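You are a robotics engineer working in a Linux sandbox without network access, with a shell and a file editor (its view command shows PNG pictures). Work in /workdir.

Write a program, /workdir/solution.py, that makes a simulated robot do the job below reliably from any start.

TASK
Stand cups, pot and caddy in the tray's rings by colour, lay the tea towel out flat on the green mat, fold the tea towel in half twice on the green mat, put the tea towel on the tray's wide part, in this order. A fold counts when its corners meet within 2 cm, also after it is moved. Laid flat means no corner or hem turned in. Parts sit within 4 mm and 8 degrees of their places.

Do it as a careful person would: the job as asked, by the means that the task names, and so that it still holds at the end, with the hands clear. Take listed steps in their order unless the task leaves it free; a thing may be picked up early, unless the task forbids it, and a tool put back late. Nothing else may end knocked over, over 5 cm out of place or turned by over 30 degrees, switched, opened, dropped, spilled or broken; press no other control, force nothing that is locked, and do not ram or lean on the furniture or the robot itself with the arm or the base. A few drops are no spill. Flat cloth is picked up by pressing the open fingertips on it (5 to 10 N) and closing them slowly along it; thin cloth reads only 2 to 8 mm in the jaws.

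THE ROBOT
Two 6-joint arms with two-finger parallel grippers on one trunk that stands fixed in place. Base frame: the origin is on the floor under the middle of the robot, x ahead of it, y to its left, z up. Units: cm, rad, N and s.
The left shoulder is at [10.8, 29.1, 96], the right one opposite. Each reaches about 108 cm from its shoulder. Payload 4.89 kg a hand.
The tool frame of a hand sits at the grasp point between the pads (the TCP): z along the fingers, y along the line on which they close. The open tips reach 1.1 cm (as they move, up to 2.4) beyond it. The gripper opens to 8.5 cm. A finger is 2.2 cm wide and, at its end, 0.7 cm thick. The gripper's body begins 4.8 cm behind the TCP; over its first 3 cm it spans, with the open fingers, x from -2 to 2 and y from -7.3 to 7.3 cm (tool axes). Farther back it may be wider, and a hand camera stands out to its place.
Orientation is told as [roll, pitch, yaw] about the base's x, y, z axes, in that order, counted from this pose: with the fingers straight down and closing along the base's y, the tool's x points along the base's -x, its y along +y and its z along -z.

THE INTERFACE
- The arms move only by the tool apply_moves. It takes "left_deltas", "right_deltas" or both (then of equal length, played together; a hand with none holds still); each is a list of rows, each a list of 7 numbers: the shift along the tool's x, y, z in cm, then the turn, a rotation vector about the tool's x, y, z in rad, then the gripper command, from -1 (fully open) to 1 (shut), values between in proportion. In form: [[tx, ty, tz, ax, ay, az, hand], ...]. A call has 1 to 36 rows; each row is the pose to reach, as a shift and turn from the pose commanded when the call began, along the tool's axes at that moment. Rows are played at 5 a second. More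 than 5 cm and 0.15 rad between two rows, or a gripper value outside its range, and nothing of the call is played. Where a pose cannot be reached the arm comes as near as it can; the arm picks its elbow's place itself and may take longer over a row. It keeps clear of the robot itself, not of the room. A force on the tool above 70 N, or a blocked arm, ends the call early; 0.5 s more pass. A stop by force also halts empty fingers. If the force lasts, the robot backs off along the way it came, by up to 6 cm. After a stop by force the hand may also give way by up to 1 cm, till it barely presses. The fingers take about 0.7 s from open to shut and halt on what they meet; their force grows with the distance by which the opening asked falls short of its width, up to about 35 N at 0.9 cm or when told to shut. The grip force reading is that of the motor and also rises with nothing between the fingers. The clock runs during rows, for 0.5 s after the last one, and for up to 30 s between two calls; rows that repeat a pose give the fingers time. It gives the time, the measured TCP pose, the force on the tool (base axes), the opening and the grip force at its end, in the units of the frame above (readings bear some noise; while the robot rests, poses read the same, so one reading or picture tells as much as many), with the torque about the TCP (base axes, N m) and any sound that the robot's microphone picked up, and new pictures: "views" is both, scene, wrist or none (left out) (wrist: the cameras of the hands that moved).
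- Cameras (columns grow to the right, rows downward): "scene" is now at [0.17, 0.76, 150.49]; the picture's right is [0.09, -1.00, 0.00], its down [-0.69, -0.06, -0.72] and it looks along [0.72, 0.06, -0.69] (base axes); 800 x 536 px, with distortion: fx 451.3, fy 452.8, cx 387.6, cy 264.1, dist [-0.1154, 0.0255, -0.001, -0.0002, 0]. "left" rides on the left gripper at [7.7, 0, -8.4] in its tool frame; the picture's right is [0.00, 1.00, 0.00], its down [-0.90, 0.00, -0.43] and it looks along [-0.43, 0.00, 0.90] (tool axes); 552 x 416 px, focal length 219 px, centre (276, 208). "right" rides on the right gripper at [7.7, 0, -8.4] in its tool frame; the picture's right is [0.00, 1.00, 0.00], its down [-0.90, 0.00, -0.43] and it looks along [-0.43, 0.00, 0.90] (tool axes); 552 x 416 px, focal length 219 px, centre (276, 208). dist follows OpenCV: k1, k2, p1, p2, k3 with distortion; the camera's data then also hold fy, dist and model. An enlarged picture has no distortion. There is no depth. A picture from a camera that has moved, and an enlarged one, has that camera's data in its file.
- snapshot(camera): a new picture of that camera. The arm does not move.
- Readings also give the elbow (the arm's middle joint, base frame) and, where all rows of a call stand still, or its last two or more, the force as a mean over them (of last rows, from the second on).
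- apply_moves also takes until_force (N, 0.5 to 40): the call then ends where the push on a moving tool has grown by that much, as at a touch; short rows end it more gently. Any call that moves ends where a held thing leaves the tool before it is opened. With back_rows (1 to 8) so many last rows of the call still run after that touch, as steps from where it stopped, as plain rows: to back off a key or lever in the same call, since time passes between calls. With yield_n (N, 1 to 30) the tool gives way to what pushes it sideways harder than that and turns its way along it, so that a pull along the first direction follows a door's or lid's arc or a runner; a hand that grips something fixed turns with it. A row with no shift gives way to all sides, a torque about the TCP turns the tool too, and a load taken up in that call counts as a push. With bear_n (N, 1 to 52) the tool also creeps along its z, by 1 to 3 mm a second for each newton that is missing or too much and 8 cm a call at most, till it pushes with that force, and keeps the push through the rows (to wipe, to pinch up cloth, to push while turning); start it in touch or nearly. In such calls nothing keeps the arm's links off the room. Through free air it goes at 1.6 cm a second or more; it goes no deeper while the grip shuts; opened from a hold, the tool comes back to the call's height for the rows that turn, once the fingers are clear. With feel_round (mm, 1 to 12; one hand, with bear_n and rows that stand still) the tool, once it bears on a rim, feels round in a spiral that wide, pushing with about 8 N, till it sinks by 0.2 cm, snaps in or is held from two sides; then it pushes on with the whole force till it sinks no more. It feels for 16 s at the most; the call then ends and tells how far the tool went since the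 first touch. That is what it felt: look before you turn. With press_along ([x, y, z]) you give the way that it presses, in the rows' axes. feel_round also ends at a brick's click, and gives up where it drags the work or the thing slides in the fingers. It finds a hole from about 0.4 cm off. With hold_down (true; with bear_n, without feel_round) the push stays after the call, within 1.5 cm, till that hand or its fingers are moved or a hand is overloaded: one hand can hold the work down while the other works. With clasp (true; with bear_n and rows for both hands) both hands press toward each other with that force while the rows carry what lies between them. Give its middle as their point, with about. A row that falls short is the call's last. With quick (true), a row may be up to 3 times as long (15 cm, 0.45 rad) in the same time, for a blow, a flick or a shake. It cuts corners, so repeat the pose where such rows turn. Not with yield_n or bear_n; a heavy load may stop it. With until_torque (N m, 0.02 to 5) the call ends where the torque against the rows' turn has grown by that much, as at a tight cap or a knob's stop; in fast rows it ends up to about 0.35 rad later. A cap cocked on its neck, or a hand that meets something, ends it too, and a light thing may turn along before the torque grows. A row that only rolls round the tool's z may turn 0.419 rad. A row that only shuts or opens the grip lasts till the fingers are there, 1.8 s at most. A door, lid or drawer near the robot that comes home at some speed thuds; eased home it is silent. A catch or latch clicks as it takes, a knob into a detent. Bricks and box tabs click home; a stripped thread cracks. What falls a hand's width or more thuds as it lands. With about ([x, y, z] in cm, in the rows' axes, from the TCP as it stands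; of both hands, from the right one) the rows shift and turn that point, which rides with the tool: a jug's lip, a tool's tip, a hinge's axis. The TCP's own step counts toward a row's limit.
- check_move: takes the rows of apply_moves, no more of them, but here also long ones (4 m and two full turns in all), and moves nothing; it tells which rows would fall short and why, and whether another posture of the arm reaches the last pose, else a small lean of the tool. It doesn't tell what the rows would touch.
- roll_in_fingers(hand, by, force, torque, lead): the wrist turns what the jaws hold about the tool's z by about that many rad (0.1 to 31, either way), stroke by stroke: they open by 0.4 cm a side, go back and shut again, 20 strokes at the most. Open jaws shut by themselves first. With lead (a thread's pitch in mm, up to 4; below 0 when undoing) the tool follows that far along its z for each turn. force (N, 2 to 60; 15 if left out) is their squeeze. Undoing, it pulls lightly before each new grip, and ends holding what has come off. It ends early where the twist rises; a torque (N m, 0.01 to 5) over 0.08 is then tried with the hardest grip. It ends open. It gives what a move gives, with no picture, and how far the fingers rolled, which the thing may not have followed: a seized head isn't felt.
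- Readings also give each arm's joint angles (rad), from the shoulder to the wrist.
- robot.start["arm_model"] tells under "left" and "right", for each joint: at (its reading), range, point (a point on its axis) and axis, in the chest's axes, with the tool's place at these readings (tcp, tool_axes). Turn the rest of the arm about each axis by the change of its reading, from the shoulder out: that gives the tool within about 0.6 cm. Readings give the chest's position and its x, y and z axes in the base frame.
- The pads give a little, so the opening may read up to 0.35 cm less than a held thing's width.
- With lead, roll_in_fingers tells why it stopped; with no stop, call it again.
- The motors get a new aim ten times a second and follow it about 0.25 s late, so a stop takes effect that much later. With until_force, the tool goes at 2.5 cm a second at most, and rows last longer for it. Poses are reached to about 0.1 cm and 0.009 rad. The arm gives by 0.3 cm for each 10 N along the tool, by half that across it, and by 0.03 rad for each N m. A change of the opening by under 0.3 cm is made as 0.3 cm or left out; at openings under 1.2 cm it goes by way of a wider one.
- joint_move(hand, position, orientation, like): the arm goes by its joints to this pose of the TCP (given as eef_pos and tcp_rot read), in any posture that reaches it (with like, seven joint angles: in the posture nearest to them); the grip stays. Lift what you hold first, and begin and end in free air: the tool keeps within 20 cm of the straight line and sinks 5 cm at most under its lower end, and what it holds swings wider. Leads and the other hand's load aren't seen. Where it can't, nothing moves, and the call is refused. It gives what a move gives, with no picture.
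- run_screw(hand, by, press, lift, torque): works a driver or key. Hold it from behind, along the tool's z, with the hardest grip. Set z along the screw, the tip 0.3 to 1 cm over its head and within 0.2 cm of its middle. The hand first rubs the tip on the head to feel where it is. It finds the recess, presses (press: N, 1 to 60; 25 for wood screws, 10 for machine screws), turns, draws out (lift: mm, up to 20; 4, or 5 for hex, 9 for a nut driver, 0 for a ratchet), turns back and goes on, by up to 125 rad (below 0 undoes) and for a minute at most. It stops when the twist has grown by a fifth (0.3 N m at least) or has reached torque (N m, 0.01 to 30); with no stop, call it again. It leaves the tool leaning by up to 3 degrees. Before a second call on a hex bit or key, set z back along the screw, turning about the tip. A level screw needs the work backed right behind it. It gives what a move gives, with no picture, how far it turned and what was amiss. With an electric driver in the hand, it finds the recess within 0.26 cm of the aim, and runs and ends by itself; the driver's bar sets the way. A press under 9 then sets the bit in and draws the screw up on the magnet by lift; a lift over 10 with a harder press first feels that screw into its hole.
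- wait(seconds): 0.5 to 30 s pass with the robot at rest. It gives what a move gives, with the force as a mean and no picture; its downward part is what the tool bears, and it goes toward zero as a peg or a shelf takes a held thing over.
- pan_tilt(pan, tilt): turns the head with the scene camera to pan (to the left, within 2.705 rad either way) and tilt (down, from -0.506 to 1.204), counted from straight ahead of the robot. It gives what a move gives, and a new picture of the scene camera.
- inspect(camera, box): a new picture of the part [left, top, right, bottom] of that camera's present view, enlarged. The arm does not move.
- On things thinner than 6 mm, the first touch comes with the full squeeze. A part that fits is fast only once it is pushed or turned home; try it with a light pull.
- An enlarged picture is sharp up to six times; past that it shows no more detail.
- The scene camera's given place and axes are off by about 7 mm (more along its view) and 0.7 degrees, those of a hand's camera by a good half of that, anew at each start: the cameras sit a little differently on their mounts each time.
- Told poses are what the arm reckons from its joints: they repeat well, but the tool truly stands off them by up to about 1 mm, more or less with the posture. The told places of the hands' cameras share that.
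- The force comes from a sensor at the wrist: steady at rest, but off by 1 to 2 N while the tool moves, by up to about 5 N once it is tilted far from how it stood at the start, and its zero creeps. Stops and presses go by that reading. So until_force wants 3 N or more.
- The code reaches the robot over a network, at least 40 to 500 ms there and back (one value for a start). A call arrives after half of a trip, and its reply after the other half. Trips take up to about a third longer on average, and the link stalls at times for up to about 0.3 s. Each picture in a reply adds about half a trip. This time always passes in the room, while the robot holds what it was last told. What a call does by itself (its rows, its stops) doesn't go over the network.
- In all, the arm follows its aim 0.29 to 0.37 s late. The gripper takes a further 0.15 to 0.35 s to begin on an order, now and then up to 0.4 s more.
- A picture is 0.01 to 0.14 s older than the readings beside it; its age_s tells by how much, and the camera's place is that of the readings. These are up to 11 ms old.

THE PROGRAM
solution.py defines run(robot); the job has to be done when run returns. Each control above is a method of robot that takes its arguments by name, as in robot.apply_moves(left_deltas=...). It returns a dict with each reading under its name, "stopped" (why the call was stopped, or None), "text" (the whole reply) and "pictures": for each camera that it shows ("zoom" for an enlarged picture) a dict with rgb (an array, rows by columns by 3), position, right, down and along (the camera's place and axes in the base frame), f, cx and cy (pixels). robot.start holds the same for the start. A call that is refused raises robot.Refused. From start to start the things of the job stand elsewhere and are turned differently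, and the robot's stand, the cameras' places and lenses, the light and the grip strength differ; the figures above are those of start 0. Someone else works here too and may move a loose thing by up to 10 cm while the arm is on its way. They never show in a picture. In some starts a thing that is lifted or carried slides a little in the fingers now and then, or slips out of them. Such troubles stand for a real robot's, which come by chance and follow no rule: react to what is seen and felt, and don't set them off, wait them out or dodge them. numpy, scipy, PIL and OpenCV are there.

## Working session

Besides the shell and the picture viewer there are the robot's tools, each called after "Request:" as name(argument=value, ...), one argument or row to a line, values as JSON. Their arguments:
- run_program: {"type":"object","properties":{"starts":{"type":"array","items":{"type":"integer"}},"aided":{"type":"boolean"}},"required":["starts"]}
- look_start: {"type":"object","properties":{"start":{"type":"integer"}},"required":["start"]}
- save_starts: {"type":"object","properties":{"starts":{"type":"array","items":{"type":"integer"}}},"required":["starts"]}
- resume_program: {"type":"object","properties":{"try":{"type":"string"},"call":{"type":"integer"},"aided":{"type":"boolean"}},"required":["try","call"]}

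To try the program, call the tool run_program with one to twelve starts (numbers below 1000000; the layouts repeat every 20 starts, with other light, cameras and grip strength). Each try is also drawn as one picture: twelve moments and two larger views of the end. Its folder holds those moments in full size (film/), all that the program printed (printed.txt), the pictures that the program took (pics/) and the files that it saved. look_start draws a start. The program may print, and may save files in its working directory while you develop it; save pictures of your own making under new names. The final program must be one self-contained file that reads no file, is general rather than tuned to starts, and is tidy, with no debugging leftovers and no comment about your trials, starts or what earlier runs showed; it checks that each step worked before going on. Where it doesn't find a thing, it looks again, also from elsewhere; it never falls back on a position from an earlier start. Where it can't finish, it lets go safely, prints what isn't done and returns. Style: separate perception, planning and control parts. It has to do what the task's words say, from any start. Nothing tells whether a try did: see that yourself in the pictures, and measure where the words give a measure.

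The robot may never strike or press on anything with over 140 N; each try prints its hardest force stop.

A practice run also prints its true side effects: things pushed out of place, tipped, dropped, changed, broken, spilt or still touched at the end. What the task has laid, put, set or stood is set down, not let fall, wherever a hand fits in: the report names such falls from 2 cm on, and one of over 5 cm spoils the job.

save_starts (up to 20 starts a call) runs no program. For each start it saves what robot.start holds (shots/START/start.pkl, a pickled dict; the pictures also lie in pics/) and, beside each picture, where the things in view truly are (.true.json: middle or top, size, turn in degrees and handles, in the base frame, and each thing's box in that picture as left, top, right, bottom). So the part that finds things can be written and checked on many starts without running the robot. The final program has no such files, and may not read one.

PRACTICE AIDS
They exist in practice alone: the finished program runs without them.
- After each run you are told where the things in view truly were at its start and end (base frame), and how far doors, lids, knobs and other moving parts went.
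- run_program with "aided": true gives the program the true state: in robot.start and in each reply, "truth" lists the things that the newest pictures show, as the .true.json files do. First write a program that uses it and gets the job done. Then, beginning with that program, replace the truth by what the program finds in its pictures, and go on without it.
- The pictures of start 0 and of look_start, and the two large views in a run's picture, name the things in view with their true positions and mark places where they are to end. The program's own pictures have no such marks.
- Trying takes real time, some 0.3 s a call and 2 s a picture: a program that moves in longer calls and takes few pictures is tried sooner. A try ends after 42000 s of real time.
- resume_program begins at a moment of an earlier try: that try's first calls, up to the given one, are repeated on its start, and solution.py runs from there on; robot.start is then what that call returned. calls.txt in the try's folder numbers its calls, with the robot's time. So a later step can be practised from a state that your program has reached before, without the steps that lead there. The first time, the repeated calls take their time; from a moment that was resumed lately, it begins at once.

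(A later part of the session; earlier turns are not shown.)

```bash
cd /workdir; cat src/40_reach.py src/44_pinches.py src/60_rig.py src/62_cloth.py
```

```text
# ======================================================================================
# Planning: what the arms reach, and the hand's shape
# ======================================================================================

HANDS = ("left", "right")
CAMERA_PLACE = np.array([7.7, 0.0, -8.4])
CAMERA_AXES = np.array([[0.0, 1.0, 0.0], [-0.903, 0.0, -0.43], [-0.43, 0.0, 0.903]])
CAMERA_AIM = np.array([-0.243, 0.0, 0.97])
FINGER_HALF_WIDTH, FINGER_THICKNESS = 1.1, 0.75


class Trouble(Exception):
    """A step cannot go on as it was planned."""


class Arm:
    """Which poses one arm can take, from the robot's description of its joints."""

    def __init__(self, start, hand):
        model = start["arm_model"][hand]
        points, axes = np.array(model["point"], float), np.array(model["axis"], float)
        tcp, fingers = np.array(model["tcp"], float), np.array(model["tool_axes"][2], float)
        links = np.diff(points[[1, 3, 4]], axis=0)
        self.base = points[0] + start["chest position"]
        self.span = np.linalg.norm(np.cross(links, axes[1]), axis=1).sum()
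        self.wrist_length = abs((points[6] - points[5]) @ axes[5])
        self.hand_length = (tcp - points[5]) @ fingers
        self.side_offset = (tcp - self.hand_length * fingers - points[0]) @ axes[1]
        self.roll_limit = model["range"][6][1] - 0.15
        self.turns_yaw = np.array([axes[0, 2], 0, 0, 0, 0, 0, axes[6, 2]])

    def rough_yaw(self, joint_angles):
        """The hand's yaw with its whole turns, which the orientation alone doesn't tell."""
        return float(self.turns_yaw @ joint_angles)

    def outward(self, place):
        return unit(place[:2] - self.base[:2])

    def reaches(self, pose, spare=1.2):
        fingers = pose.axes[:, 2]
        wrist = pose.position - self.hand_length * fingers - self.base
        azimuth = angle_of(wrist) - math.asin(self.side_offset / max(math.hypot(*wrist[:2]), 20))
        hinge = at_height(left_of(heading(azimuth)), 0.0)
        forearm_end = wrist - self.wrist_length * unit(np.cross(fingers, hinge))
        stretch = np.linalg.norm(np.cross(forearm_end, hinge))
        return stretch < self.span - spare and abs(pose.yaw - azimuth) < self.roll_limit

    def placing(self, tool_point, place, yaw, lean=(0.0, 0.0)):
        """The pose that puts a tool point at a place, leaned outward as far as that takes."""
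        for extra in np.arange(0.0, 1.2, 0.04):
            pose = Pose.placing(tool_point, place, yaw, lean + extra * self.outward(place))
            if self.reaches(pose):
                return pose
        raise Trouble(f"{np.round(place)} is out of reach")

    def viewpoint(self, target, standoff, yaw=0.0, tilt=0.0):
        """A pose from which the hand's camera has the target in view, clear of the fingers."""
        return self.placing(CAMERA_PLACE + standoff * CAMERA_AIM, target, yaw, tilt * heading(yaw))


def tip_reach(opening):
    """How far the fingertips stand out beyond the TCP."""
    return math.sqrt(5.7 ** 2 - (opening / 2 - 0.5) ** 2) - 3.3


def hand_shape(opening):
    """The hand as balls in tool axes: their centres and radii."""
    tip, inner = tip_reach(opening), opening / 2
    balls = [(x, side * (inner + y), tip - back, 0.0) for side in (-1, 1)
             for x in (-FINGER_HALF_WIDTH, 0.0, FINGER_HALF_WIDTH)
             for y in (0.0, FINGER_THICKNESS) for back in (0.0, 1.2, 2.4, 3.6)]
    balls += [(x, side * (inner + y), tip - back, 0.7) for side in (-1, 1) for x in (-0.7, 0.7)
              for y, back in ((1.0, 4.4), (1.8, 5.4), (2.4, 6.8))]
    balls += [(0.0, y, -6.8, 2.0) for y in np.linspace(-inner - 1, inner + 1, 5)]
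    balls += [(0.0, 0.0, z, 4.2) for z in (-11.0, -15.0, -19.0)] + [(0.0, 0.0, -24.0, 6.0)]
    balls += [(CAMERA_PLACE[0], y, CAMERA_PLACE[2] - 1.0, 2.8) for y in (-1.0, 1.0)]
    balls = np.array(balls)
    return balls[:, :3], balls[:, 3]


def path_rows(paths, pace):
    """Poses for each row along the hands' paths, evenly spaced and gentle at both ends."""
    rows = {hand: [] for hand in paths}
    legs = len(next(iter(paths.values()))) - 1
    for leg in range(legs):
        ends = {hand: path[leg:leg + 2] for hand, path in paths.items()}
        count = math.ceil(max(max(distance(a.position, b.position) / pace, a.turn_to(b) / 0.14)
                              for a, b in ends.values()) + 1e-6)
        marks = list(np.arange(1.0, count + 1))
        if count > 1:
            marks = [0.4] * (leg == 0) + marks[:-1] + [count - 0.4] * (leg == legs - 1) + marks[-1:]
        for hand, (a, b) in ends.items():
            rows[hand] += [a.toward(b, mark / count) for mark in marks]
    return rows

# ======================================================================================
# Planning: where to pinch the towel, and the paths that lay and fold it
# ======================================================================================

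PINCH_OPENING = 3.5
HEM_INSET, CORNER_INSET = 2.5, 1.9
FINGERTIP = tip_reach(PINCH_OPENING) * UP
TOWARD_OTHER_HAND = {"left": -math.pi / 2, "right": math.pi / 2}


@dataclass
class Pinch:
    """Jaws shut on the cloth at a spot; the ridge that they raise has the hand's yaw."""
    arm: Arm
    spot: np.ndarray
    pose: Pose

    def at(self, xy, z, turned=0.0, lean=(0.0, 0.0)):
        """The pose that has the pinched cloth at another place."""
        return self.arm.placing(FINGERTIP, at_height(xy, z), self.pose.yaw + turned, np.array(lean))


def plan_pinch(arm, spot, ridge, z, turned=0.0):
    """The handiest way to set both fingertips down astride a ridge, or None; and its cost.

    The hand leans only about its closing line, and has room to turn afterwards.
    """
    best = (None, math.inf)
    for half_turns, lean in itertools.product((0, -1, 1, -2, 2), np.arange(-0.7, 0.71, 0.05)):
        yaw = angle_of(ridge) + half_turns * math.pi
        cost = 2 * lean ** 2 + 0.3 * (half_turns % 2) + 0.03 * abs(yaw)
        if cost < best[1] and abs(yaw + turned) < arm.roll_limit - 0.6:
            tips = at_height(spot, z + FINGER_HALF_WIDTH * abs(math.sin(lean)))
            pose = Pose.placing(FINGERTIP, tips, yaw, lean * heading(yaw))
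            if arm.reaches(pose) and arm.reaches(pose.shifted(6.0 * UP)):
                best = (Pinch(arm, spot, pose), cost)
    return best


def hem_spot(corner, along, inward):
    """Where to pinch a hem that runs from a corner along a direction."""
    return corner + CORNER_INSET * along + HEM_INSET * left_of(along) * np.sign(left_of(along) @ inward)


def is_corner(tip):
    return tip.likeness > 0.6


def tip_spot(tip):
    return tip.place + 2.0 * unit(tip.along + tip.across)


def plan_spreads(arms, tips, z):
    """Pairs of tips to lift the towel by, the most promising first.

    Each is a dict of pinches and a dict of the turns that bring their ridges into line.
    """
    plans = []
    for pair in itertools.permutations(tips, 2):
        between = pair[0].place - pair[1].place
        if np.linalg.norm(between) < 18 or unit(between) @ (-0.4, 0.9) < 0.15:
            continue
        one_hem = all(map(is_corner, pair)) and pair[0].blue == pair[1].blue
        merit = (math.prod(0.4 + tip.likeness for tip in pair) * (1 + one_hem)
                 * min(np.linalg.norm(between), TOWEL_LENGTH) / TOWEL_LENGTH)
        pinches, turns = {}, {}
        for hand, tip, other in zip(HANDS, pair, pair[::-1]):
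            spot = hem_spot(tip.place, tip.along, tip.across) if one_hem else tip_spot(tip)
            ridge = tip.along if one_hem else unit(other.place - tip.place)
            turns[hand] = wrap(TOWARD_OTHER_HAND[hand] - angle_of(ridge))
            pinches[hand], cost = plan_pinch(arms[hand], spot, ridge, z, turns[hand])
            merit *= math.exp(-0.3 * cost)
        if merit > 0:
            plans.append((merit, pinches, turns))
    return [plan[1:] for plan in sorted(plans, key=lambda plan: -plan[0])]


def laying_track(hang, drag=5.0):
    """(Distance before the end, height) of a hand that lays hanging cloth out behind itself."""
    return [(hang + drag, hang + 2.0), (hang - 1.0, hang - 5.0), (8.0, 8.0), (2.0, 2.5), (0.0, 0.6)]


def folding_track(travel):
    """(Distance gone, height) of a hand that takes a hem over to the one across from it."""
    return [(0.02 * travel, 2.5), (0.15 * travel, 0.2 * travel), (0.45 * travel, 0.33 * travel),
            (0.75 * travel, 0.24 * travel), (0.95 * travel, 2.8), (travel, 1.0)]

# ======================================================================================
# Control: arms, grippers and cameras
# ======================================================================================

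BRISK, STEADY, GENTLE = 4.8, 3.0, 1.0
PARKED = {"left": Pose([48.0, 62.0, 104.0]), "right": Pose([50.0, -50.0, 104.0])}


class Rig:
    """The robot, commanded in poses of the base frame. Paces are in cm a row."""

    def __init__(self, robot):
        self.robot, self.reply = robot, robot.start
        self.arms = {hand: Arm(robot.start, hand) for hand in HANDS}
        self.asked = {hand: min(FULLY_OPEN, self.opening(hand)) for hand in HANDS}
        self.lenses = dict(robot.start["pictures"])
        self.mounts = {camera: np.zeros(6) for camera in self.lenses}
        self.whites = {camera: white_of(picture["rgb"]) for camera, picture in self.lenses.items()}

    def pose(self, hand):
        return Pose.from_readings(self.reply[hand + "_eef_pos"], self.reply[hand + "_tcp_rot"],
                                  self.arms[hand].rough_yaw(self.reply[hand + "_joint angles"]))

    def opening(self, hand):
        return self.reply[hand + "_width"]

    def force(self, hand):
        return np.array(self.reply[hand + "_ft_force"], float)

    def tip(self, hand):
        return self.pose(hand).place_of(tip_reach(self.opening(hand)) * UP)

    def row(self, hand, base, pose):
        return [*map(float, (pose.position - base.position) @ base.axes),
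                *map(float, Rotation.from_matrix(base.axes.T @ pose.axes).as_rotvec()),
                float(1 - 2 * self.asked[hand] / FULLY_OPEN)]

    def play(self, rows, **options):
        """Plays rows of poses, in as many calls as it takes; tells whether they all ran."""
        while len(next(iter(rows.values()))):
            bases = {hand: self.pose(hand) for hand in rows}
            count = min(len(list(itertools.takewhile(lambda pose: bases[hand].turn_to(pose) < 2.4,
                                                     rows[hand][:36]))) for hand in rows)
            self.reply = self.robot.apply_moves(
                **{hand + "_deltas": [self.row(hand, bases[hand], pose) for pose in poses[:count]]
                   for hand, poses in rows.items()}, **options)
            if self.reply["stopped"]:
                return False
            for hand, poses in rows.items():
                if distance(self.pose(hand).position, poses[count - 1].position) > 1.5:
                    raise Trouble(f"the {hand} arm fell short of a pose")
            rows = {hand: poses[count:] for hand, poses in rows.items()}
        return True

    def move(self, paths, pace=BRISK):
        """Moves one hand or both together along lists of poses."""
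        rows = path_rows({hand: [self.pose(hand), *path] for hand, path in paths.items()}, pace)
        if not self.play(rows):
            raise Trouble(self.reply["stopped"])

    def go(self, hand, *poses, pace=BRISK):
        self.move({hand: poses}, pace)

    def go_until_touch(self, hand, *poses, pace, force=4.0):
        """Moves along poses; tells whether the hand met something on the way."""
        return not self.play(path_rows({hand: [self.pose(hand), *poses]}, pace), until_force=force)

    def feel_for_hole(self, hand):
        """Presses what the hand holds down and feels round until it sinks."""
        pose = self.pose(hand)
        self.play({hand: [pose] * 2}, bear_n=8.0, feel_round=5.0,
                  press_along=[*map(float, -UP @ pose.axes)])

    def preset(self, hands, opening):
        """Asks for an opening that the jaws take during the next move."""
        self.asked.update({hand: opening for hand in hands})

    def grip(self, hands, opening):
        """Sets the opening of the hands' jaws and waits for them."""
        self.preset(hands, opening)
        self.play({hand: [self.pose(hand)] for hand in hands})

    def rise(self, hands, z, pace=STEADY):
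        """Lifts the hands that are lower than z straight up to that height."""
        paths = {hand: [self.arms[hand].placing(np.zeros(3), at_height(pose.position, z), pose.yaw,
                                                pose.lean)]
                 for hand in hands for pose in [self.pose(hand)] if pose.position[2] < z - 1}
        if paths:
            self.move(paths, pace)

    def park(self, hands):
        self.move({hand: [PARKED[hand]] for hand in hands})

    def turn_head(self, pan, tilt):
        self.reply = self.robot.pan_tilt(pan=pan, tilt=tilt)
        self.lenses["scene"] = self.reply["pictures"]["scene"]

    def picture(self, camera, framing=None):
        """A new picture; enlarged round the points of framing, if they are given."""
        if framing is None:
            return self.robot.snapshot(camera=camera)["pictures"][camera]
        lens = self.lenses[camera]
        if camera in HANDS:
            pose = self.pose(camera)
            axes = zip(("right", "down", "along"), CAMERA_AXES @ pose.axes.T)
            lens = dict(lens, position=pose.place_of(CAMERA_PLACE), **dict(axes))
        pixels = View(lens, self.mounts[camera]).project(framing)[0]
        size = np.array(lens["rgb"].shape[1::-1])
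        half = size / 2 * np.clip((np.ptp(pixels, axis=0) / size).max(), 0.17, 0.98)
        middle = np.clip((pixels.min(axis=0) + pixels.max(axis=0)) / 2, half, size - half)
        box = [int(round(value)) for value in (*(middle - half), *(middle + half))]
        return self.robot.inspect(camera=camera, box=box)["pictures"]["zoom"]

    def look(self, camera, framing=None):
        return View(self.picture(camera, framing), self.mounts[camera], self.whites[camera],
                    self.opening(camera) if camera in HANDS else None)

# ======================================================================================
# Control: pinching, stretching and letting go of cloth
# ======================================================================================

PRESS = 6.5
GIVE_PER_NEWTON = 0.03


def take_cloth(rig, pinches, clear_z):
    """Presses the open fingertips on the cloth, shuts them and checks that they hold it."""
    rig.rise(pinches, clear_z, BRISK)
    rig.preset(pinches, PINCH_OPENING)
    rig.move({hand: [pinch.at(pinch.spot, clear_z), pinch.pose.shifted(4.0 * UP)]
              for hand, pinch in pinches.items()})
    unloaded = {hand: rig.force(hand)[2] for hand in pinches}
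    rig.move({hand: [pinch.pose.shifted(0.8 * UP), pinch.pose] for hand, pinch in pinches.items()}, GENTLE)
    for _ in range(2):
        excess = {hand: rig.force(hand)[2] - unloaded[hand] - PRESS for hand in pinches}
        rows = {hand: [rig.pose(hand).shifted(newtons * GIVE_PER_NEWTON * UP)]
                for hand, newtons in excess.items() if not -2.0 < newtons < 3.0}
        if rows:
            rig.play(rows)
    rig.grip(pinches, 0.0)
    if not all(holds_cloth(rig, hand) for hand in pinches):
        raise Trouble("the fingers did not catch the towel")


def holds_cloth(rig, hand):
    return rig.asked[hand] == 0.0 and rig.opening(hand) > 0.07


def pull_taut(rig, limit):
    """Moves the hands apart along y until the cloth between them is taut; returns its span."""
    span = rig.tip("left")[1] - rig.tip("right")[1]
    shift = np.array([0.0, max(limit - span, 0.0) / 2, 0.0])
    paths = {hand: [rig.pose(hand), rig.pose(hand).shifted(sign * shift)]
             for hand, sign in zip(HANDS, (1, -1))}
    rig.play(path_rows(paths, 0.3), until_force=3.0)
    if not all(holds_cloth(rig, hand) for hand in HANDS):
        raise Trouble("the towel slipped out of the fingers")
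    return rig.tip("left")[1] - rig.tip("right")[1]


def release_cloth(rig, hands):
    rig.grip(hands, PINCH_OPENING)
    rig.move({hand: [pose.shifted(1.5 * UP), rig.arms[hand].placing(
        np.zeros(3), pose.position + 9.0 * UP, pose.yaw, pose.lean)]
        for hand in hands for pose in [rig.pose(hand)]}, STEADY)
```

```bash
cd /workdir; cat src/70_table.py src/72_tea_set.py src/74_towel.py src/90_run.py
```

```text
# ======================================================================================
# The job: getting to know the table
# ======================================================================================

@dataclass
class Table:
    z: float
    mat: Rectangle

    @property
    def near_x(self):
        return self.mat.centre[0] - self.mat.width / 2

    @property
    def left_y(self):
        return self.mat.centre[1] + self.mat.length / 2

    @property
    def tray_side(self):
        """The corners of the region that holds the tray, the things and the heaped towel."""
        return self.mat.centre + (-32.0, 0.0), self.mat.centre + (32.0, 75.0)


def locate_mat(rig):
    """The table with its rough height, and the head's view of it; looked for from several places."""
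    for attempt, (x, y) in enumerate(((60.0, -15.0), (68.0, -35.0), (62.0, 0.0))):
        rig.move({"left": [PARKED["left"]], "right": [Pose([x, y, 108.0])]})
        from_hand = rig.look("right")
        rig.park(HANDS)
        if attempt:
            rig.turn_head(0.2 * (-1) ** attempt, 0.8)
        from_head = rig.look("scene")
        z = guess_table_height(from_head, from_hand)
        mat = z and find_mat(from_head, z)
        if mat:
            return Table(z, mat), from_head
    raise Trouble("the green mat was not found")


def touch_table(rig, table):
    """The table's exact height, felt with the fingertips on the mat."""
    def tip_at(z):
        return Pose.placing(tip_reach(3.0) * UP, at_height(table.mat.point(-0.3, 0.4), z), 0.0, (0, 0))

    rig.preset(["right"], 3.0)
    rig.go("right", tip_at(table.z + 15), tip_at(table.z + 7))
    if not rig.go_until_touch("right", tip_at(table.z - 7), pace=0.4):
        raise Trouble("the table was not felt under the mat")
    z = rig.tip("right")[2]
    rig.rise(["right"], z + 15)
    return z


def calibrate_cameras(rig, table):
    """Finds each camera's colour cast and true mounting; returns the mat's exact outline."""
    targets = {"right": table.mat.point(-0.4, 0.45), "left": table.mat.point(0.75, 0.4)}
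    pictures = {hand: [] for hand in targets}
    rig.preset(HANDS, FULLY_OPEN)
    for station in ((36, 1.1, -0.15), (30, 0.4, 0.4), (44, 0.0, 0.0), (38, -1.1, -0.1)):
        rig.move({hand: [rig.arms[hand].viewpoint(at_height(target, table.z), *station)]
                  for hand, target in targets.items()})
        for hand in targets:
            pictures[hand].append(rig.picture(hand))
    rig.park(HANDS)
    pictures["scene"] = [rig.picture("scene", at_height(table.mat.corners(3.0), table.z))]
    mat = table.mat
    for camera, shots in pictures.items():
        opening = FULLY_OPEN if camera in HANDS else None
        white = table_white([View(shot, opening=opening) for shot in shots], mat, table.z)
        mount, mat, misfit = calibrate_mount(shots, white, opening, mat, table.z)
        if misfit > 1.0:
            raise Trouble(f"the {camera} camera does not show the mat's edges clearly")
        rig.whites[camera], rig.mounts[camera] = white, mount
    return mat


def measure_table(rig):
    table, view = locate_mat(rig)
    table.z = touch_table(rig, table)
    table.mat = find_mat(view, table.z) or table.mat
    table.mat = calibrate_cameras(rig, table)
    return table

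# ======================================================================================
# The job: cups, pot and caddy into their rings
# ======================================================================================

@dataclass
class TeaSet:
    """The tray, the kind that each ring is meant for, and the things that were found."""
    tray: Tray
    kinds: list
    things: list
    towel_spots: np.ndarray

    def seated(self, ring):
        return next((thing for thing in self.things if thing.kind is self.kinds[ring]
                     and distance(thing.foot[:2], self.tray.seat(ring)[:2]) < 0.45), None)

    @property
    def loose(self):
        seated = [self.seated(ring) for ring in range(4)]
        return [thing for thing in self.things if thing not in seated]

    def obstacles_for(self, thing):
        return Obstacles(self.tray, [other for other in self.things if other is not thing],
                         self.towel_spots)


def view_tray_side(rig, table, variant):
    """Views of the tray's side of the table from the head and from two places of the left hand."""
    low, high = table.tray_side
    middle = at_height([(low[0] + high[0]) / 2, table.left_y + 12], table.z)
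    swing = 0.35 * (0, 1, -1)[variant % 3]
    rig.park(["left"])
    views = [rig.look("scene", at_height(list(itertools.product(
        (low[0] + 4, high[0] - 2), (table.left_y - 12, table.left_y + 42))), table.z))]
    for aside, yaw in ((8.0, swing - 0.5), (-8.0, swing + 0.5)):
        rig.go("left", rig.arms["left"].viewpoint(middle + (0, aside, 0), 38.0, yaw, 0.15))
        views.append(rig.look("left"))
    return views


def survey_tea_set(rig, table, variant, known=None):
    """Finds the tray and the things. Rings that things hide keep the kinds known before."""
    views = view_tray_side(rig, table, variant)
    tray, fit = refine_tray(views, known.tray, known.things) if known else (None, 0.0)
    tray = tray if fit > 0.5 else find_tray(views, *table.tray_side, table.z)
    kinds = tray and (known.kinds if known else ring_kinds(views, tray))
    if not kinds:
        raise Trouble("the tray and its rings were not found")
    return TeaSet(tray, kinds, find_things(views, *table.tray_side, tray),
                  stripe_spots(views[0], *table.tray_side, table.z))


def holds_thing(rig, kind):
    return rig.asked["left"] + 0.15 < rig.opening("left") < 2 * kind.radius + 0.2


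def pick_up(rig, thing, grasp, table):
    """Looks at the thing from close by, grips it and lifts it to the carrying height."""
    width, rise = 2 * thing.kind.radius, (table.z + CARRY_HEIGHT - thing.foot[2]) * UP
    rig.preset(["left"], width + PICK_GAP)
    rig.go("left", grasp.pose(thing.foot + rise))
    view = rig.look("left")
    seen = refine_thing([view], thing, 1.0)
    if seen.score < 0.4 or colour_share([view], thing.kind, seen.foot[None])[0] < 0.45:
        raise Trouble(f"the {thing.kind.name} is no longer where it was")
    thing.foot = seen.foot
    if rig.go_until_touch("left", grasp.pose(thing.foot + 5.0 * UP), grasp.pose(thing.foot),
                          pace=0.5, force=6.0):
        raise Trouble(f"the fingers met something above the {thing.kind.name}")
    rig.grip(["left"], width - SQUEEZE)
    if not holds_thing(rig, thing.kind):
        raise Trouble(f"the {thing.kind.name} is not between the fingers")
    rig.go("left", grasp.pose(thing.foot + rise), pace=2.0)


def sight_ring(rig, tea_set, thing, grasp):
    """Updates the tray's pose from the hand's camera; returns the held foot in tool axes."""
    view, pose = rig.look("left"), rig.pose("left")
    meant = Thing(thing.kind, pose.place_of(grasp.foot_in_hand))
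    held = refine_thing([view], meant, 1.3, np.array([pose.axes[:, 1], UP]))
    held = held if held.score > 0.5 else meant
    others = [other for other in tea_set.things if other is not thing]
    tray, fit = refine_tray([view], tea_set.tray, others + [held], reach=0.6)
    if fit < 0.35:
        raise Trouble("the tray is no longer where it was")
    tea_set.tray = tray
    return (held.foot - pose.position) @ pose.axes


def lower_into_ring(rig, tea_set, thing, ring, grasp):
    """Steers the held thing over its ring by sight and lowers it till it stands on the floor."""
    def over_seat(height):
        return grasp.holding(in_hand, tea_set.tray.seat(ring) + height * UP)

    def on_floor():
        return rig.pose("left").place_of(in_hand)[2] < tea_set.tray.floor_z + 0.35

    in_hand = grasp.foot_in_hand
    rig.go("left", over_seat(CARRY_HEIGHT - Tray.FLOOR), pace=STEADY)
    in_hand = sight_ring(rig, tea_set, thing, grasp)
    for _ in range(2):
        rig.go("left", over_seat(1.9), pace=1.5)
        in_hand = sight_ring(rig, tea_set, thing, grasp)
        rig.go_until_touch("left", over_seat(1.3), over_seat(-0.7), pace=0.2)
        if not on_floor():
            rig.feel_for_hole("left")
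        if on_floor() and holds_thing(rig, thing.kind):
            return tea_set.tray.seat(ring)
    raise Trouble(f"the {thing.kind.name} does not go into its ring")


def let_go_of(rig, kind):
    rig.grip(["left"], 2 * kind.radius + RELEASE_GAP)
    rig.go("left", rig.pose("left").shifted((CARRY_HEIGHT - Tray.FLOOR) * UP), pace=2.0)


def put_back(rig, thing, grasp, table):
    above = grasp.pose(at_height(thing.foot, table.z + CARRY_HEIGHT))
    rig.rise(["left"], above.position[2])
    rig.go("left", above, pace=STEADY)
    rig.go_until_touch("left", grasp.pose(thing.foot - 0.5 * UP), pace=0.4)
    let_go_of(rig, thing.kind)


def fill_ring(rig, table, tea_set, ring):
    """Brings the handiest loose thing of the ring's kind into the ring."""
    kind, arm = tea_set.kinds[ring], rig.arms["left"]
    plans = [(*plan_carry(arm, thing, tea_set.tray.seat(ring), tea_set.obstacles_for(thing)), thing)
             for thing in tea_set.loose if thing.kind is kind]
    cost, at_pick, at_ring, thing = min(plans, key=lambda plan: plan[0], default=(math.inf,) * 4)
    if cost == math.inf:
        raise Trouble(f"no {kind.name} was found within reach")
    pick_up(rig, thing, at_pick, table)
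    try:
        thing.foot = lower_into_ring(rig, tea_set, thing, ring, at_ring)
    except Trouble:
        if holds_thing(rig, kind):
            put_back(rig, thing, at_pick, table)
        raise
    let_go_of(rig, kind)


def seat_tea_set(rig, table, tea_set=None):
    """Fills the rings until a fresh look shows each thing in its own; returns that look."""
    for attempt in range(10):
        try:
            tea_set = survey_tea_set(rig, table, attempt, tea_set)
            empty = [ring for ring in ring_order(rig.arms["left"], tea_set.tray)
                     if not tea_set.seated(ring)]
            if not empty:
                return tea_set
            for ring in empty:
                fill_ring(rig, table, tea_set, ring)
        except Trouble as trouble:
            print(f"Looking again: {trouble}.")
        rig.rise(["left"], table.z + 22)
        rig.preset(["left"], FULLY_OPEN)
    raise Trouble("not all of the cups, pot and caddy could be stood in their rings")

# ======================================================================================
# The job: spreading and folding the towel
# ======================================================================================

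AHEAD, LEFTWARD = np.array([1.0, 0.0]), np.array([0.0, 1.0])


def look_at_mat(rig, table):
    """The towel as the right hand's camera sees it from above the mat."""
    middle = np.array([table.near_x + 19.0, table.mat.centre[1]])
    rig.move({"left": [Pose([table.near_x + 5.0, table.left_y + 22.0, table.z + 24.0], -0.6)],
              "right": [rig.arms["right"].viewpoint(at_height(middle, table.z), 52.0)]})
    frame = Rectangle(middle + 2.0 * AHEAD, LEFTWARD, table.mat.length + 4, 48.0)
    return TowelOnMat(rig.look("right", at_height(frame.corners(), table.z)), table.mat, table.z)


def drag_onto_mat(rig, table, hand, pinch):
    """Lifts the towel by one point and lays it out across the mat, behind the hand."""
    take_cloth(rig, {hand: pinch}, table.z + 12)
    hang = math.hypot(TOWEL_LENGTH, TOWEL_WIDTH) - 2.0
    end = np.array([table.near_x + 26.0, table.left_y - 5.0])
    way = unit([0.42, 1.0])
    turned = wrap(2 * (angle_of(way) - pinch.pose.yaw)) / 2
    track = [pinch.at(end - min(back, 44.0) * way, table.z + height, turned)
             for back, height in laying_track(hang, drag=0.0)]
    rig.go(hand, pinch.at(pinch.spot, table.z + 10), pinch.at(pinch.spot, table.z + hang + 2), *track, pace=4.0)
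    release_cloth(rig, [hand])


def fetch_towel(rig, table):
    """Brings the heaped towel from beside the tray onto the mat."""
    low, high = table.tray_side
    rig.park(["right"])
    spots = stripe_spots(rig.look("scene"), low, high, table.z)
    middle = at_height(spots.mean(axis=0), table.z)
    rig.go("left", rig.arms["left"].viewpoint(middle, 34.0, 0.0, -0.2))
    spots = stripe_spots(rig.look("left"), middle[:2] - 25, middle[:2] + 25, table.z - 1.5, 0.25)
    heap = Rectangle.around(spots)
    outward = heap.along * np.sign(heap.along[1])
    end = spots[np.argmax(spots @ outward)]
    inward = unit(spots[np.linalg.norm(spots - end, axis=1) < 5].mean(axis=0) - end)
    pinch, _ = plan_pinch(rig.arms["left"], end + 1.8 * inward, inward, table.z)
    drag_onto_mat(rig, table, "left", pinch)


def spread_by(rig, table, pinches, turns):
    """Lifts the towel with both hands, pulls it taut and lays it out on the mat."""
    take_cloth(rig, pinches, table.z + 12)
    between = pinches["left"].spot - pinches["right"].spot
    first = (pinches["left"].spot + pinches["right"].spot) / 2
    middle = np.array([table.near_x + 2.0, table.left_y - TOWEL_LENGTH / 2 - 4.0])
    span, swing = max(np.linalg.norm(between) - 2.0, 21.0), math.pi / 2 - angle_of(between)
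    hang = TOWEL_WIDTH if span > 31 else TOWEL_LENGTH

    def poses(centre, half, height, share=1.0):
        return {hand: pinches[hand].at(centre + sign * half, table.z + height, share * turns[hand])
                for hand, sign in zip(HANDS, (1, -1))}

    def follow(stations, pace):
        rig.move({hand: [station[hand] for station in stations] for hand in HANDS}, pace)

    follow([poses(first + share * (middle - first),
                  span / 2 * heading(angle_of(between) + wrap(swing) * share), height * (hang + 3), share)
            for share, height in ((0.0, 0.3), (0.25, 0.8), (0.6, 1.0), (1.0, 1.0))], 4.0)
    span = pull_taut(rig, math.hypot(TOWEL_LENGTH, TOWEL_WIDTH)) - 1.0
    hang = TOWEL_WIDTH - HEM_INSET if span > 31 else TOWEL_LENGTH - HEM_INSET
    end = np.array([min(table.near_x + 4.0 + hang, 97.0), middle[1]])
    follow([poses(end - min(back, end[0] - table.near_x) * AHEAD, span / 2 * LEFTWARD, height)
            for back, height in laying_track(hang)], STEADY)
    release_cloth(rig, HANDS)


def lay_flat(rig, table):
    for _ in range(8):
        towel = look_at_mat(rig, table)
        flat = towel.flat_outline()
        if flat:
            return flat
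        try:
            plans = plan_spreads(rig.arms, towel.tips(), table.z)
            if plans:
                spread_by(rig, table, *plans[0])
            else:
                tip = max(towel.tips(), key=lambda tip: tip.likeness)
                pinch, _ = plan_pinch(rig.arms["right"], tip_spot(tip), unit(tip.along + tip.across), table.z)
                drag_onto_mat(rig, table, "right", pinch)
        except Trouble as trouble:
            print(f"Looking again: {trouble}.")
            rig.grip(HANDS, PINCH_OPENING)
            rig.rise(HANDS, table.z + 15)
    raise Trouble("the towel could not be laid flat")

def run(robot):
    rig = Rig(robot)
    table = measure_table(rig)
    seat_tea_set(rig, table)
```

```bash
cd /workdir; cat exp/dev.py exp/xl.py exp/x3.py exp/x4.py exp/x6.py exp/x8.py build.sh tmp/v.sh; cat runs/017_start1/calls.txt | tail -40
```

```text
# ---------------- development wrapper (not part of the final program) ----------------
import time as _time, pickle as _pickle, traceback as _tb, builtins as _b, os as _os
np.set_printoptions(precision=2, suppress=True, linewidth=200)
_LOG = open('log.txt', 'a'); _T0 = _time.time(); TRUTH = {}; CAP = [1500]
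START = int(_os.getcwd().split('start')[-1].split('_')[0]) if 'start' in _os.getcwd() else -1
def log(*a): _b.print(*a, file=_LOG, flush=True)
def print(*a): log('PRINT', *a); _b.print(*a)
class _Spy:
    def __init__(s, robot):
        s.r = robot; s.start = robot.start; s.Refused = robot.Refused; s.n = 0; s.pics = 0; s.note(robot.start)
    def note(s, reply):
        t = reply.get('truth')
        if t:
            TRUTH['all'] = t
            for x in t: TRUTH[x['name']] = x
    def __getattr__(s, name):
        def call(**kw):
            if _time.time() - _T0 > CAP[0]: raise RuntimeError('dev time cap')
            s.n += 1; r = getattr(s.r, name)(**kw); s.note(r)
            if name in ('snapshot', 'inspect'):
                s.pics += 1; t = TRUTH.get('tea towel', {})
                log(f"{s.n:3d} pic {kw['camera']}", 'towel', t.get('own_corners'), t.get('lies_open'), t.get('top_z'))
            else:
                hs = [h for h in HANDS if h + '_deltas' in kw]
                n = len(kw[hs[0] + '_deltas']) if hs else 0
                log(f"{s.n:3d} real {_time.time()-_T0:4.0f} t {r['time']:5.1f} n{n}", *[f"{h[0]} {r[h+'_eef_pos']} {np.array(r[h+'_tcp_rot'])} F{r[h+'_ft_force']} w{r[h+'_width']} g{r[h+'_gripper_force']}" for h in hs],
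                    (r['stopped'] or '')[:70], *[x[:150] for x in r['text'].split('\n') if 'reach' in x or 'short' in x or 'sound' in x])
            return r
        return call
def _traced(name, show):
    f = globals().get(name)
    if f is None: return
    def g(*a, **k):
        r = f(*a, **k)
        try: log('   >', name, show(r, *a))
        except Exception as e: log('   >', name, 'show failed', e)
        return r
    globals()[name] = g
_NM = {'cup': 'small tea cup', 'pot': 'sugar pot', 'caddy': 'tea caddy'}
def _err(t):
    c = [x for x in TRUTH.get('all', []) if x['name'] == _NM[t.kind.name]]
    if not c: return ''
    x = min(c, key=lambda x: distance(x['centre'][:2], t.foot[:2]))
    return f"err {t.foot - np.r_[x['centre'][:2], x['foot_top_z'][0]]} tilt {x['tilt']}"
def _terr(t):
    x = TRUTH.get('tea tray')
    return x and f"err {t.centre - x['centre'][:2]} {math.degrees(wrap(t.yaw - math.radians(x['yaw']))):.1f}"
_depth = [0]
_traced('touch_table', lambda r, *a: r)
_traced('calibrate_mount', lambda r, *a: (r[0], r[1].centre, round(r[2], 2)))
_traced('survey_tea_set', lambda r, *a: [(t.kind.name, t.foot, round(t.score, 2), _err(t)) for t in r.things])
_traced('refine_tray', lambda r, *a: (r[0].centre, round(r[1], 2), _terr(r[0])))
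_traced('plan_carry', lambda r, *a: r)
_rt = refine_thing
def refine_thing(views, *a, **k):
    r = _rt(views, *a, **k)
    if len(views) == 1: log('   > refine_thing', r.kind.name, r.foot, 'from', a[0].foot, round(r.score, 2), _err(r))
    return r
_traced('plan_spreads', lambda r, arms, tips, z: ([(t.place, 'B' if t.blue else 'W', round(t.likeness, 2)) for t in tips], r and ({h: (p.spot, round(p.pose.yaw, 2), p.pose.lean) for h, p in r[0][0].items()}, r[0][1])))
_traced('pull_taut', lambda r, *a: r)
_N = [0]
def draw_towel(tw, k=1):
    im = np.clip(tw.top.rgb * tw.top.seen[..., None], 0, 255).astype(np.uint8).copy(); tips = tw.tips() if len(tw.outline) else []
    P = lambda p: tuple(int(round(v)) for v in ((p - tw.top.low) / tw.CELL)[::-1])
    for t in tips:
        c = (255, 0, 0) if t.likeness > .6 else (255, 160, 0)
        cv2.line(im, P(t.place), P(t.place + 3 * t.along), c, 1)
    im = np.ascontiguousarray(im[::-1, ::-1]); H, W = im.shape[:2]
    for t in tips:
        x, y = P(t.place - 2 * unit(t.along + t.across)); cv2.putText(im, f"{'B' if t.blue else 'W'}{t.likeness:.2f}".replace('0.', '.'), (W - x - 14, H - y + 4), 0, 0.4, (255, 255, 255))
    _N[0] += 1; cv2.imwrite(f'top{_N[0]:02d}.png', im[60:, :, ::-1])
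    r = Rectangle.around(tw.outline) if len(tw.outline) else None
    return f"top{_N[0]} area {tw.area:.0f}", r and f"{r.centre} {r.length:.1f} x {r.width:.1f} dir {math.degrees(angle_of(r.along)):.0f} dent {r.margin(tw.outline).max():.1f}"
_traced('look_at_mat', lambda r, *a: draw_towel(r))
def _keep(rig, table, **more):
    _pickle.dump(dict(start={k: v for k, v in rig.robot.start.items() if k in ('arm_model', 'chest position', 'pictures')}, mounts=rig.mounts, whites=rig.whites, z=table.z, mat=table.mat.__dict__, **more), open('state.pkl', 'wb'))
def _restore(robot, folder):
    st = _pickle.load(open(f'/workdir/runs/{folder}/state.pkl', 'rb'))
    robot.start = dict(robot.start, **st['start']); rig = Rig(robot); rig.mounts, rig.whites = st['mounts'], st['whites']
    rig.asked = {h: (0.0 if rig.opening(h) < 1.5 else rig.opening(h)) for h in HANDS}
    return rig, Table(st['z'], Rectangle(**st['mat'])), st
#EXTRA#
_run = run
def run(robot):
    try: _run(_Spy(robot))
    except BaseException:
        log(_tb.format_exc()); raise
    log('END real', round(_time.time() - _T0))
def shot(rig, cam, target, r=6.0, name=None):
    pts = np.array(target) + r * np.array([[1,1,0],[-1,-1,0],[1,-1,0],[-1,1,0],[0,0,.8]])
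    p = rig.picture(cam, pts)
    _N[0] += 1; cv2.imwrite(f's{_N[0]:02d}_{name}.png', p['rgb'][::-1, ::-1, ::-1] if cam != 'scene' else p['rgb'][..., ::-1])
def tc(): return np.array(TRUTH['tea towel']['own_corners'])[:, :2]
def hem_pinches(rig, z, cl, cr, inward, ci=CORNER_INSET, hi=HEM_INSET):
    out = {}
    for hand, c, o in (('left', cl, cr), ('right', cr, cl)):
        a = unit(o - c); spot = c + ci * a + hi * left_of(a) * np.sign(left_of(a) @ inward)
        out[hand] = plan_pinch(rig.arms[hand], spot, a, z)[0]
    return out
def both(rig, pinches, stations, pace):
    rig.move({h: [pinches[h].at(s[h][0], s[h][1], wrap(TOWARD_OTHER_HAND[h] - pinches[h].pose.yaw), s[h][2] if len(s[h]) > 2 else (0, 0)) for s in stations] for h in HANDS}, pace)
def pair(x, y, half, z, lean=(0, 0)): return {h: (np.array([x, y + s * half]), z, lean) for h, s in zip(HANDS, (1, -1))}
def slow_take(rig, P, z, opening=PINCH_OPENING, force=8.0):
    rig.rise(P, z + 10, BRISK); rig.preset(P, opening)
    dz = (tip_reach(opening) - tip_reach(PINCH_OPENING)) * UP
    rig.move({h: [p.at(p.spot, z + 10), p.pose.shifted(3.0 * UP)] for h, p in P.items()})
    rig.move({h: [p.pose.shifted(dz + 0.8 * UP), p.pose.shifted(dz)] for h, p in P.items()}, GENTLE)
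    ws = [opening] * 3 + list(np.arange(opening - 0.4, 1.3, -0.4)) + [1.0, 0, 0, 0, 0]
    rows = [[0, 0, 0, 0, 0, 0, float(1 - 2 * w / 8.5)] for w in ws]
    rig.reply = rig.robot.apply_moves(**{h + '_deltas': rows for h in P}, bear_n=force); rig.preset(P, 0.0)
def follow(rig, P, track, pace):
    rig.move({h: [p.at(p.spot + (dx, dy), zz) for dx, dy, zz in track] for h, p in P.items()}, pace)
def run(robot):
    rig, table, st = _restore(robot, '008_start1'); CAP[0] = 2500
    z = table.z; edge = table.near_x - 4; y = -14.0
    rig.picture('scene'); c = tc()
    P = hem_pinches(rig, z, c[0], c[3], -AHEAD)
    take_cloth(rig, P, z + 10)
    both(rig, P, [pair(80, -12, 19.3, z + 8), pair(62, y, 19.3, z + 27), pair(edge - 5, y, 19.3, z + 27)], 4.0)
    half = pull_taut(rig, 46) / 2 - 0.2
    end = table.near_x + 4.5 + 24.2
    both(rig, P, [pair(edge - 5, y, half, z + 14), pair(edge + 6, y, half, z + 8), pair(end - 3.5, y, half, z + 6.5)], 3.0)
    both(rig, P, [pair(end - 3.0, y, half, z + 3), pair(end - 0.5, y, half, z + 0.4)], 1.5)
    shot(rig, 'right', rig.tip('right'), 5, 'laid')
    release_cloth(rig, HANDS)
    shot(rig, 'right', at_height(rig.tip('right'), z), 6, 'released')
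    look_at_mat(rig, table); c = tc()
    P = hem_pinches(rig, z, c[1], c[2], AHEAD)
    take_cloth(rig, P, z + 10)
    shot(rig, 'right', rig.tip('right'), 5, 'pinched')
    def st(dx, h): return {k: (P[k].spot + (dx, 0), z + h) for k in HANDS}
    both(rig, P, [st(1.0, 3.0), st(4.8, 7.3), st(9.7, 9.4), st(14.0, 7.3)], 2.0)
    shot(rig, 'right', at_height(rig.tip('right'), z + 3), 9, 'mid')
    both(rig, P, [st(17.2, 4.0), st(19.3, 0.8)], 1.5)
    shot(rig, 'right', rig.tip('right'), 6, 'down')
    rig.grip(HANDS, 6.0)
    shot(rig, 'right', rig.tip('right'), 6, 'open')
    rig.rise(HANDS, z + 10)
    shot(rig, 'right', at_height(rig.tip('right'), z), 7, 'rfold'); shot(rig, 'left', at_height(rig.tip('left'), z), 7, 'lfold')
    look_at_mat(rig, table)
def press_at(rig, P, z, force=4.0):
    rig.move({h: [p.at(p.spot, z + 8), p.pose.shifted(3.0 * UP)] for h, p in P.items()})
    un = {h: rig.force(h)[2] for h in P}
    rig.move({h: [p.pose.shifted(0.8 * UP), p.pose] for h, p in P.items()}, GENTLE)
    return un
def run(robot):
    rig, table, st = _restore(robot, '008_start1'); CAP[0] = 3500
    z = table.z; edge = table.near_x - 4
    rig.picture('scene'); c = tc()
    P = hem_pinches(rig, z, c[1], c[2], AHEAD, 4.0, 2.6)
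    press_at(rig, P, z)
    rig.move({h: [p.pose.shifted(np.array([-6.0, 0, 0]))] for h, p in P.items()}, 1.0)
    rig.rise(HANDS, z + 10)
    look_at_mat(rig, table); c = tc()
    ml, mr = c[1] + (14.5, 0), c[2] + (14.5, 0)
    P = hem_pinches(rig, z, ml, mr, AHEAD, 2.2, 0.0)
    take_cloth(rig, P, z + 10)
    shot(rig, 'right', rig.tip('right'), 6, 'pinched')
    def st(dx, h): return {k: (P[k].spot + (dx, 0), z + h) for k in HANDS}
    both(rig, P, [st(0, 16), st(-8, 15.5)], 3.0)
    shot(rig, 'scene', at_height(rig.tip('right'), z + 8) + (0, 18, 0), 22, 'hang')
    both(rig, P, [st(-3, 9), st(4, 4), st(10, 1.0)], 2.0)
    shot(rig, 'right', rig.tip('right'), 6, 'laid')
    release_cloth(rig, HANDS)
    shot(rig, 'right', at_height(rig.tip('right'), z) - (6, 0, 0), 9, 'released')
    tw = look_at_mat(rig, table); c = tc()
    r = Rectangle.around(tw.outline); mid = np.array([r.centre[0], c[:, 1].mean()])
    p = plan_pinch(rig.arms['left'], mid, AHEAD, z + 0.15)[0]
    rig.go('right', rig.arms['right'].viewpoint(at_height(mid, z + 8), 48.0, 0.9, 0.5))
    take_cloth(rig, {'left': p}, z + 10)
    shot(rig, 'left', rig.tip('left'), 7, 'pinch2')
    rig.go('left', p.at(mid, z + 24), p.at(mid - (0, 9), z + 23), pace=3.0)
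    shot(rig, 'scene', at_height(mid - (0, 9), z + 10), 16, 'hang2')
    rig.go('left', p.at(mid - (0, 2), z + 14), p.at(mid + (0, 9), z + 5), p.at(mid + (0, 17), z + 1.2), pace=2.0)
    shot(rig, 'left', rig.tip('left'), 7, 'laid2')
    release_cloth(rig, ['left'])
    shot(rig, 'left', at_height(rig.tip('left'), z) - (0, 8, 0), 13, 'released2')
    look_at_mat(rig, table)
def run(robot):
    rig, table, st = _restore(robot, '008_start1'); CAP[0] = 3500
    z = table.z; edge = table.near_x - 4
    rig.picture('scene'); c = tc()
    near, far = (c[1] + c[2]) / 2, (c[0] + c[3]) / 2; a = unit(far - near)
    P = {'left': plan_pinch(rig.arms['left'], near + 1.8 * a, a, z)[0], 'right': plan_pinch(rig.arms['right'], far - 1.8 * a, a, z)[0]}
    rig.preset(HANDS, PINCH_OPENING)
    rig.go('right', P['right'].at(P['right'].spot, z + 12))
    slow_take(rig, P, z)
    shot(rig, 'left', rig.tip('left'), 6, 'pinch1')
    follow(rig, P, [(0, 0, z + 12), (5, -5, z + 22)], 3.0)
    shot(rig, 'scene', at_height(rig.tip('left'), z + 10) + (12, 0, 0), 18, 'hang1')
    follow(rig, P, [(5, 2, z + 18), (5, 20, z + 4), (5, 24, z + 1)], 2.5)
    release_cloth(rig, HANDS)
    tw = look_at_mat(rig, table); c = tc()
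    r = Rectangle.around(tw.outline); a = left_of(r.along); a = a * np.sign(a[1]); mid = r.centre + (c[:, 0].mean() - r.centre[0], 0)
    P = {h: plan_pinch(rig.arms[h], mid + s * (r.width / 2 - 2.1) * a, -s * a, z + 0.15)[0] for h, s in zip(HANDS, (1, -1))}
    slow_take(rig, P, z)
    shot(rig, 'right', rig.tip('right'), 6, 'pinch2r'); shot(rig, 'left', rig.tip('left'), 6, 'pinch2l')
    x0 = mid[0]
    follow(rig, P, [(0, 0, z + 15), (edge - 4 - x0, 0, z + 16)], 3.0)
    shot(rig, 'scene', at_height(rig.tip('left'), z + 8) - (0, 9, 0), 16, 'hang2')
    follow(rig, P, [(edge - 4 - x0, 0, z + 7), (edge + 4 - x0, 0, z + 5), (table.near_x + 16 - x0, 0, z + 3), (table.near_x + 19 - x0, 0, z + 1.2)], 2.5)
    release_cloth(rig, HANDS)
    shot(rig, 'right', at_height(rig.tip('right'), z) - (6, 0, 0), 9, 'released')
    look_at_mat(rig, table)
def run(robot):
    rig, table, st = _restore(robot, '008_start1'); CAP[0] = 3500
    z = table.z; edge = table.near_x - 4
    rig.picture('scene'); c = tc()
    mid = np.array([c[:, 0].mean(), 0.35]); a = LEFTWARD
    P = {h: plan_pinch(rig.arms[h], mid + s * 8.6 * a, -s * a, z + 0.15)[0] for h, s in zip(HANDS, (1, -1))}
    slow_take(rig, P, z, 6.0)
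    shot(rig, 'right', rig.tip('right'), 6, 'pinch2r')
    x0 = mid[0]
    follow(rig, P, [(0, -2, z + 13), (edge - 4 - x0, -8, z + 15)], 3.0)
    shot(rig, 'scene', at_height(rig.tip('left'), z + 8) - (0, 9, 0), 14, 'hang2')
    follow(rig, P, [(edge - 4 - x0, -8, z + 7), (edge + 4 - x0, -8, z + 5), (table.near_x + 15 - x0, -8, z + 3), (table.near_x + 18 - x0, -8, z + 1.2)], 2.5)
    rig.grip(HANDS, 3.0); rig.rise(HANDS, z + 12)
    shot(rig, 'right', at_height(rig.tip('right'), z) - (6, 0, 0), 9, 'released')
    tw = look_at_mat(rig, table); c = tc()
    r = Rectangle.around(tw.outline); a = r.along * np.sign(r.along[1]); e = r.centre + r.length / 2 * a
    p = plan_pinch(rig.arms['left'], e - 2.3 * a, -left_of(a), z + 0.15)[0]
    rig.go('right', rig.arms['right'].viewpoint(at_height(e, z + 8), 52.0, 1.0, 0.5))
    slow_take(rig, {'left': p}, z, 6.0)
    shot(rig, 'left', rig.tip('left'), 7, 'pinch3')
    rig.go('left', p.at(p.spot, z + 27), pace=3.0)
    shot(rig, 'scene', at_height(p.spot, z + 16), 13, 'hang3'); shot(rig, 'right', at_height(p.spot, z + 16), 13, 'hang3r')
    t = -p.pose.yaw
    rig.go('left', p.at((92.9, 21), z + 27, t), p.at((92.9, 22), z + 20.5, t), pace=3.0)
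    rig.go('left', p.at((92.9, 42), z + 4.5, t), p.at((92.9, 44), z + 1.5, t), pace=2.0)
    shot(rig, 'left', rig.tip('left'), 7, 'laid3')
    rig.grip(['left'], 4.0); rig.rise(['left'], z + 14)
    rig.go('left', rig.arms['left'].viewpoint(np.array([92.9, 35.3, z]), 32.0))
    shot(rig, 'left', (92.9, 35.3, z), 14, 'end')
#!/bin/bash
# ./build.sh -> final solution.py ; ./build.sh dev [extra.py] -> with logging wrapper
cd /workdir
cat src/*.py > solution.py
if [ "$1" = dev ]; then
  sed '/^#EXTRA#/,$d' exp/dev.py >> solution.py
  shift; for f in "$@"; do cat "$f" >> solution.py; done
  sed '1,/^#EXTRA#/d' exp/dev.py >> solution.py
fi
python3 -m py_compile solution.py && wc -l solution.py; rm -rf __pycache__
#!/bin/bash
# v.sh RUN [COLS WIDTH]: summary + montage
cd /workdir; rm -f tmp/m.png; date; tmp/pl.sh $1; grep -o 'w0\.[0-9]*' runs/$1/log.txt | tr '\n' ' '; grep -n 'reach\|short' runs/$1/log.txt | cut -c1-300
python3 tmp/mont.py ${2:-4} ${3:-400} $(ls runs/$1/s[0-9]*.png runs/$1/top*.png 2>/dev/null)
108 210.6 s apply_moves
109 214.3 s apply_moves
110 216.0 s apply_moves
111 225.5 s apply_moves
112 225.7 s inspect
113 228.6 s apply_moves
114 228.7 s inspect
115 233.3 s apply_moves
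116 234.8 s apply_moves
117 236.5 s apply_moves
118 239.4 s apply_moves
119 239.4 s inspect
120 239.7 s snapshot
121 243.7 s apply_moves
122 245.4 s apply_moves
123 257.3 s apply_moves
124 257.3 s inspect
125 261.3 s apply_moves
126 261.3 s inspect
127 265.9 s apply_moves
128 267.4 s apply_moves
129 269.1 s apply_moves
130 269.2 s inspect
131 272.7 s apply_moves
132 272.8 s inspect
133 276.2 s apply_moves
134 279.3 s apply_moves
135 281.0 s apply_moves
136 286.3 s apply_moves
137 286.4 s inspect
138 289.3 s apply_moves
139 289.4 s inspect
140 289.5 s inspect
141 293.7 s apply_moves
142 297.8 s apply_moves
143 297.8 s inspect
144 299.4 s apply_moves
145 301.3 s apply_moves
146 303.0 s apply_moves
147 303.0 s inspect
```

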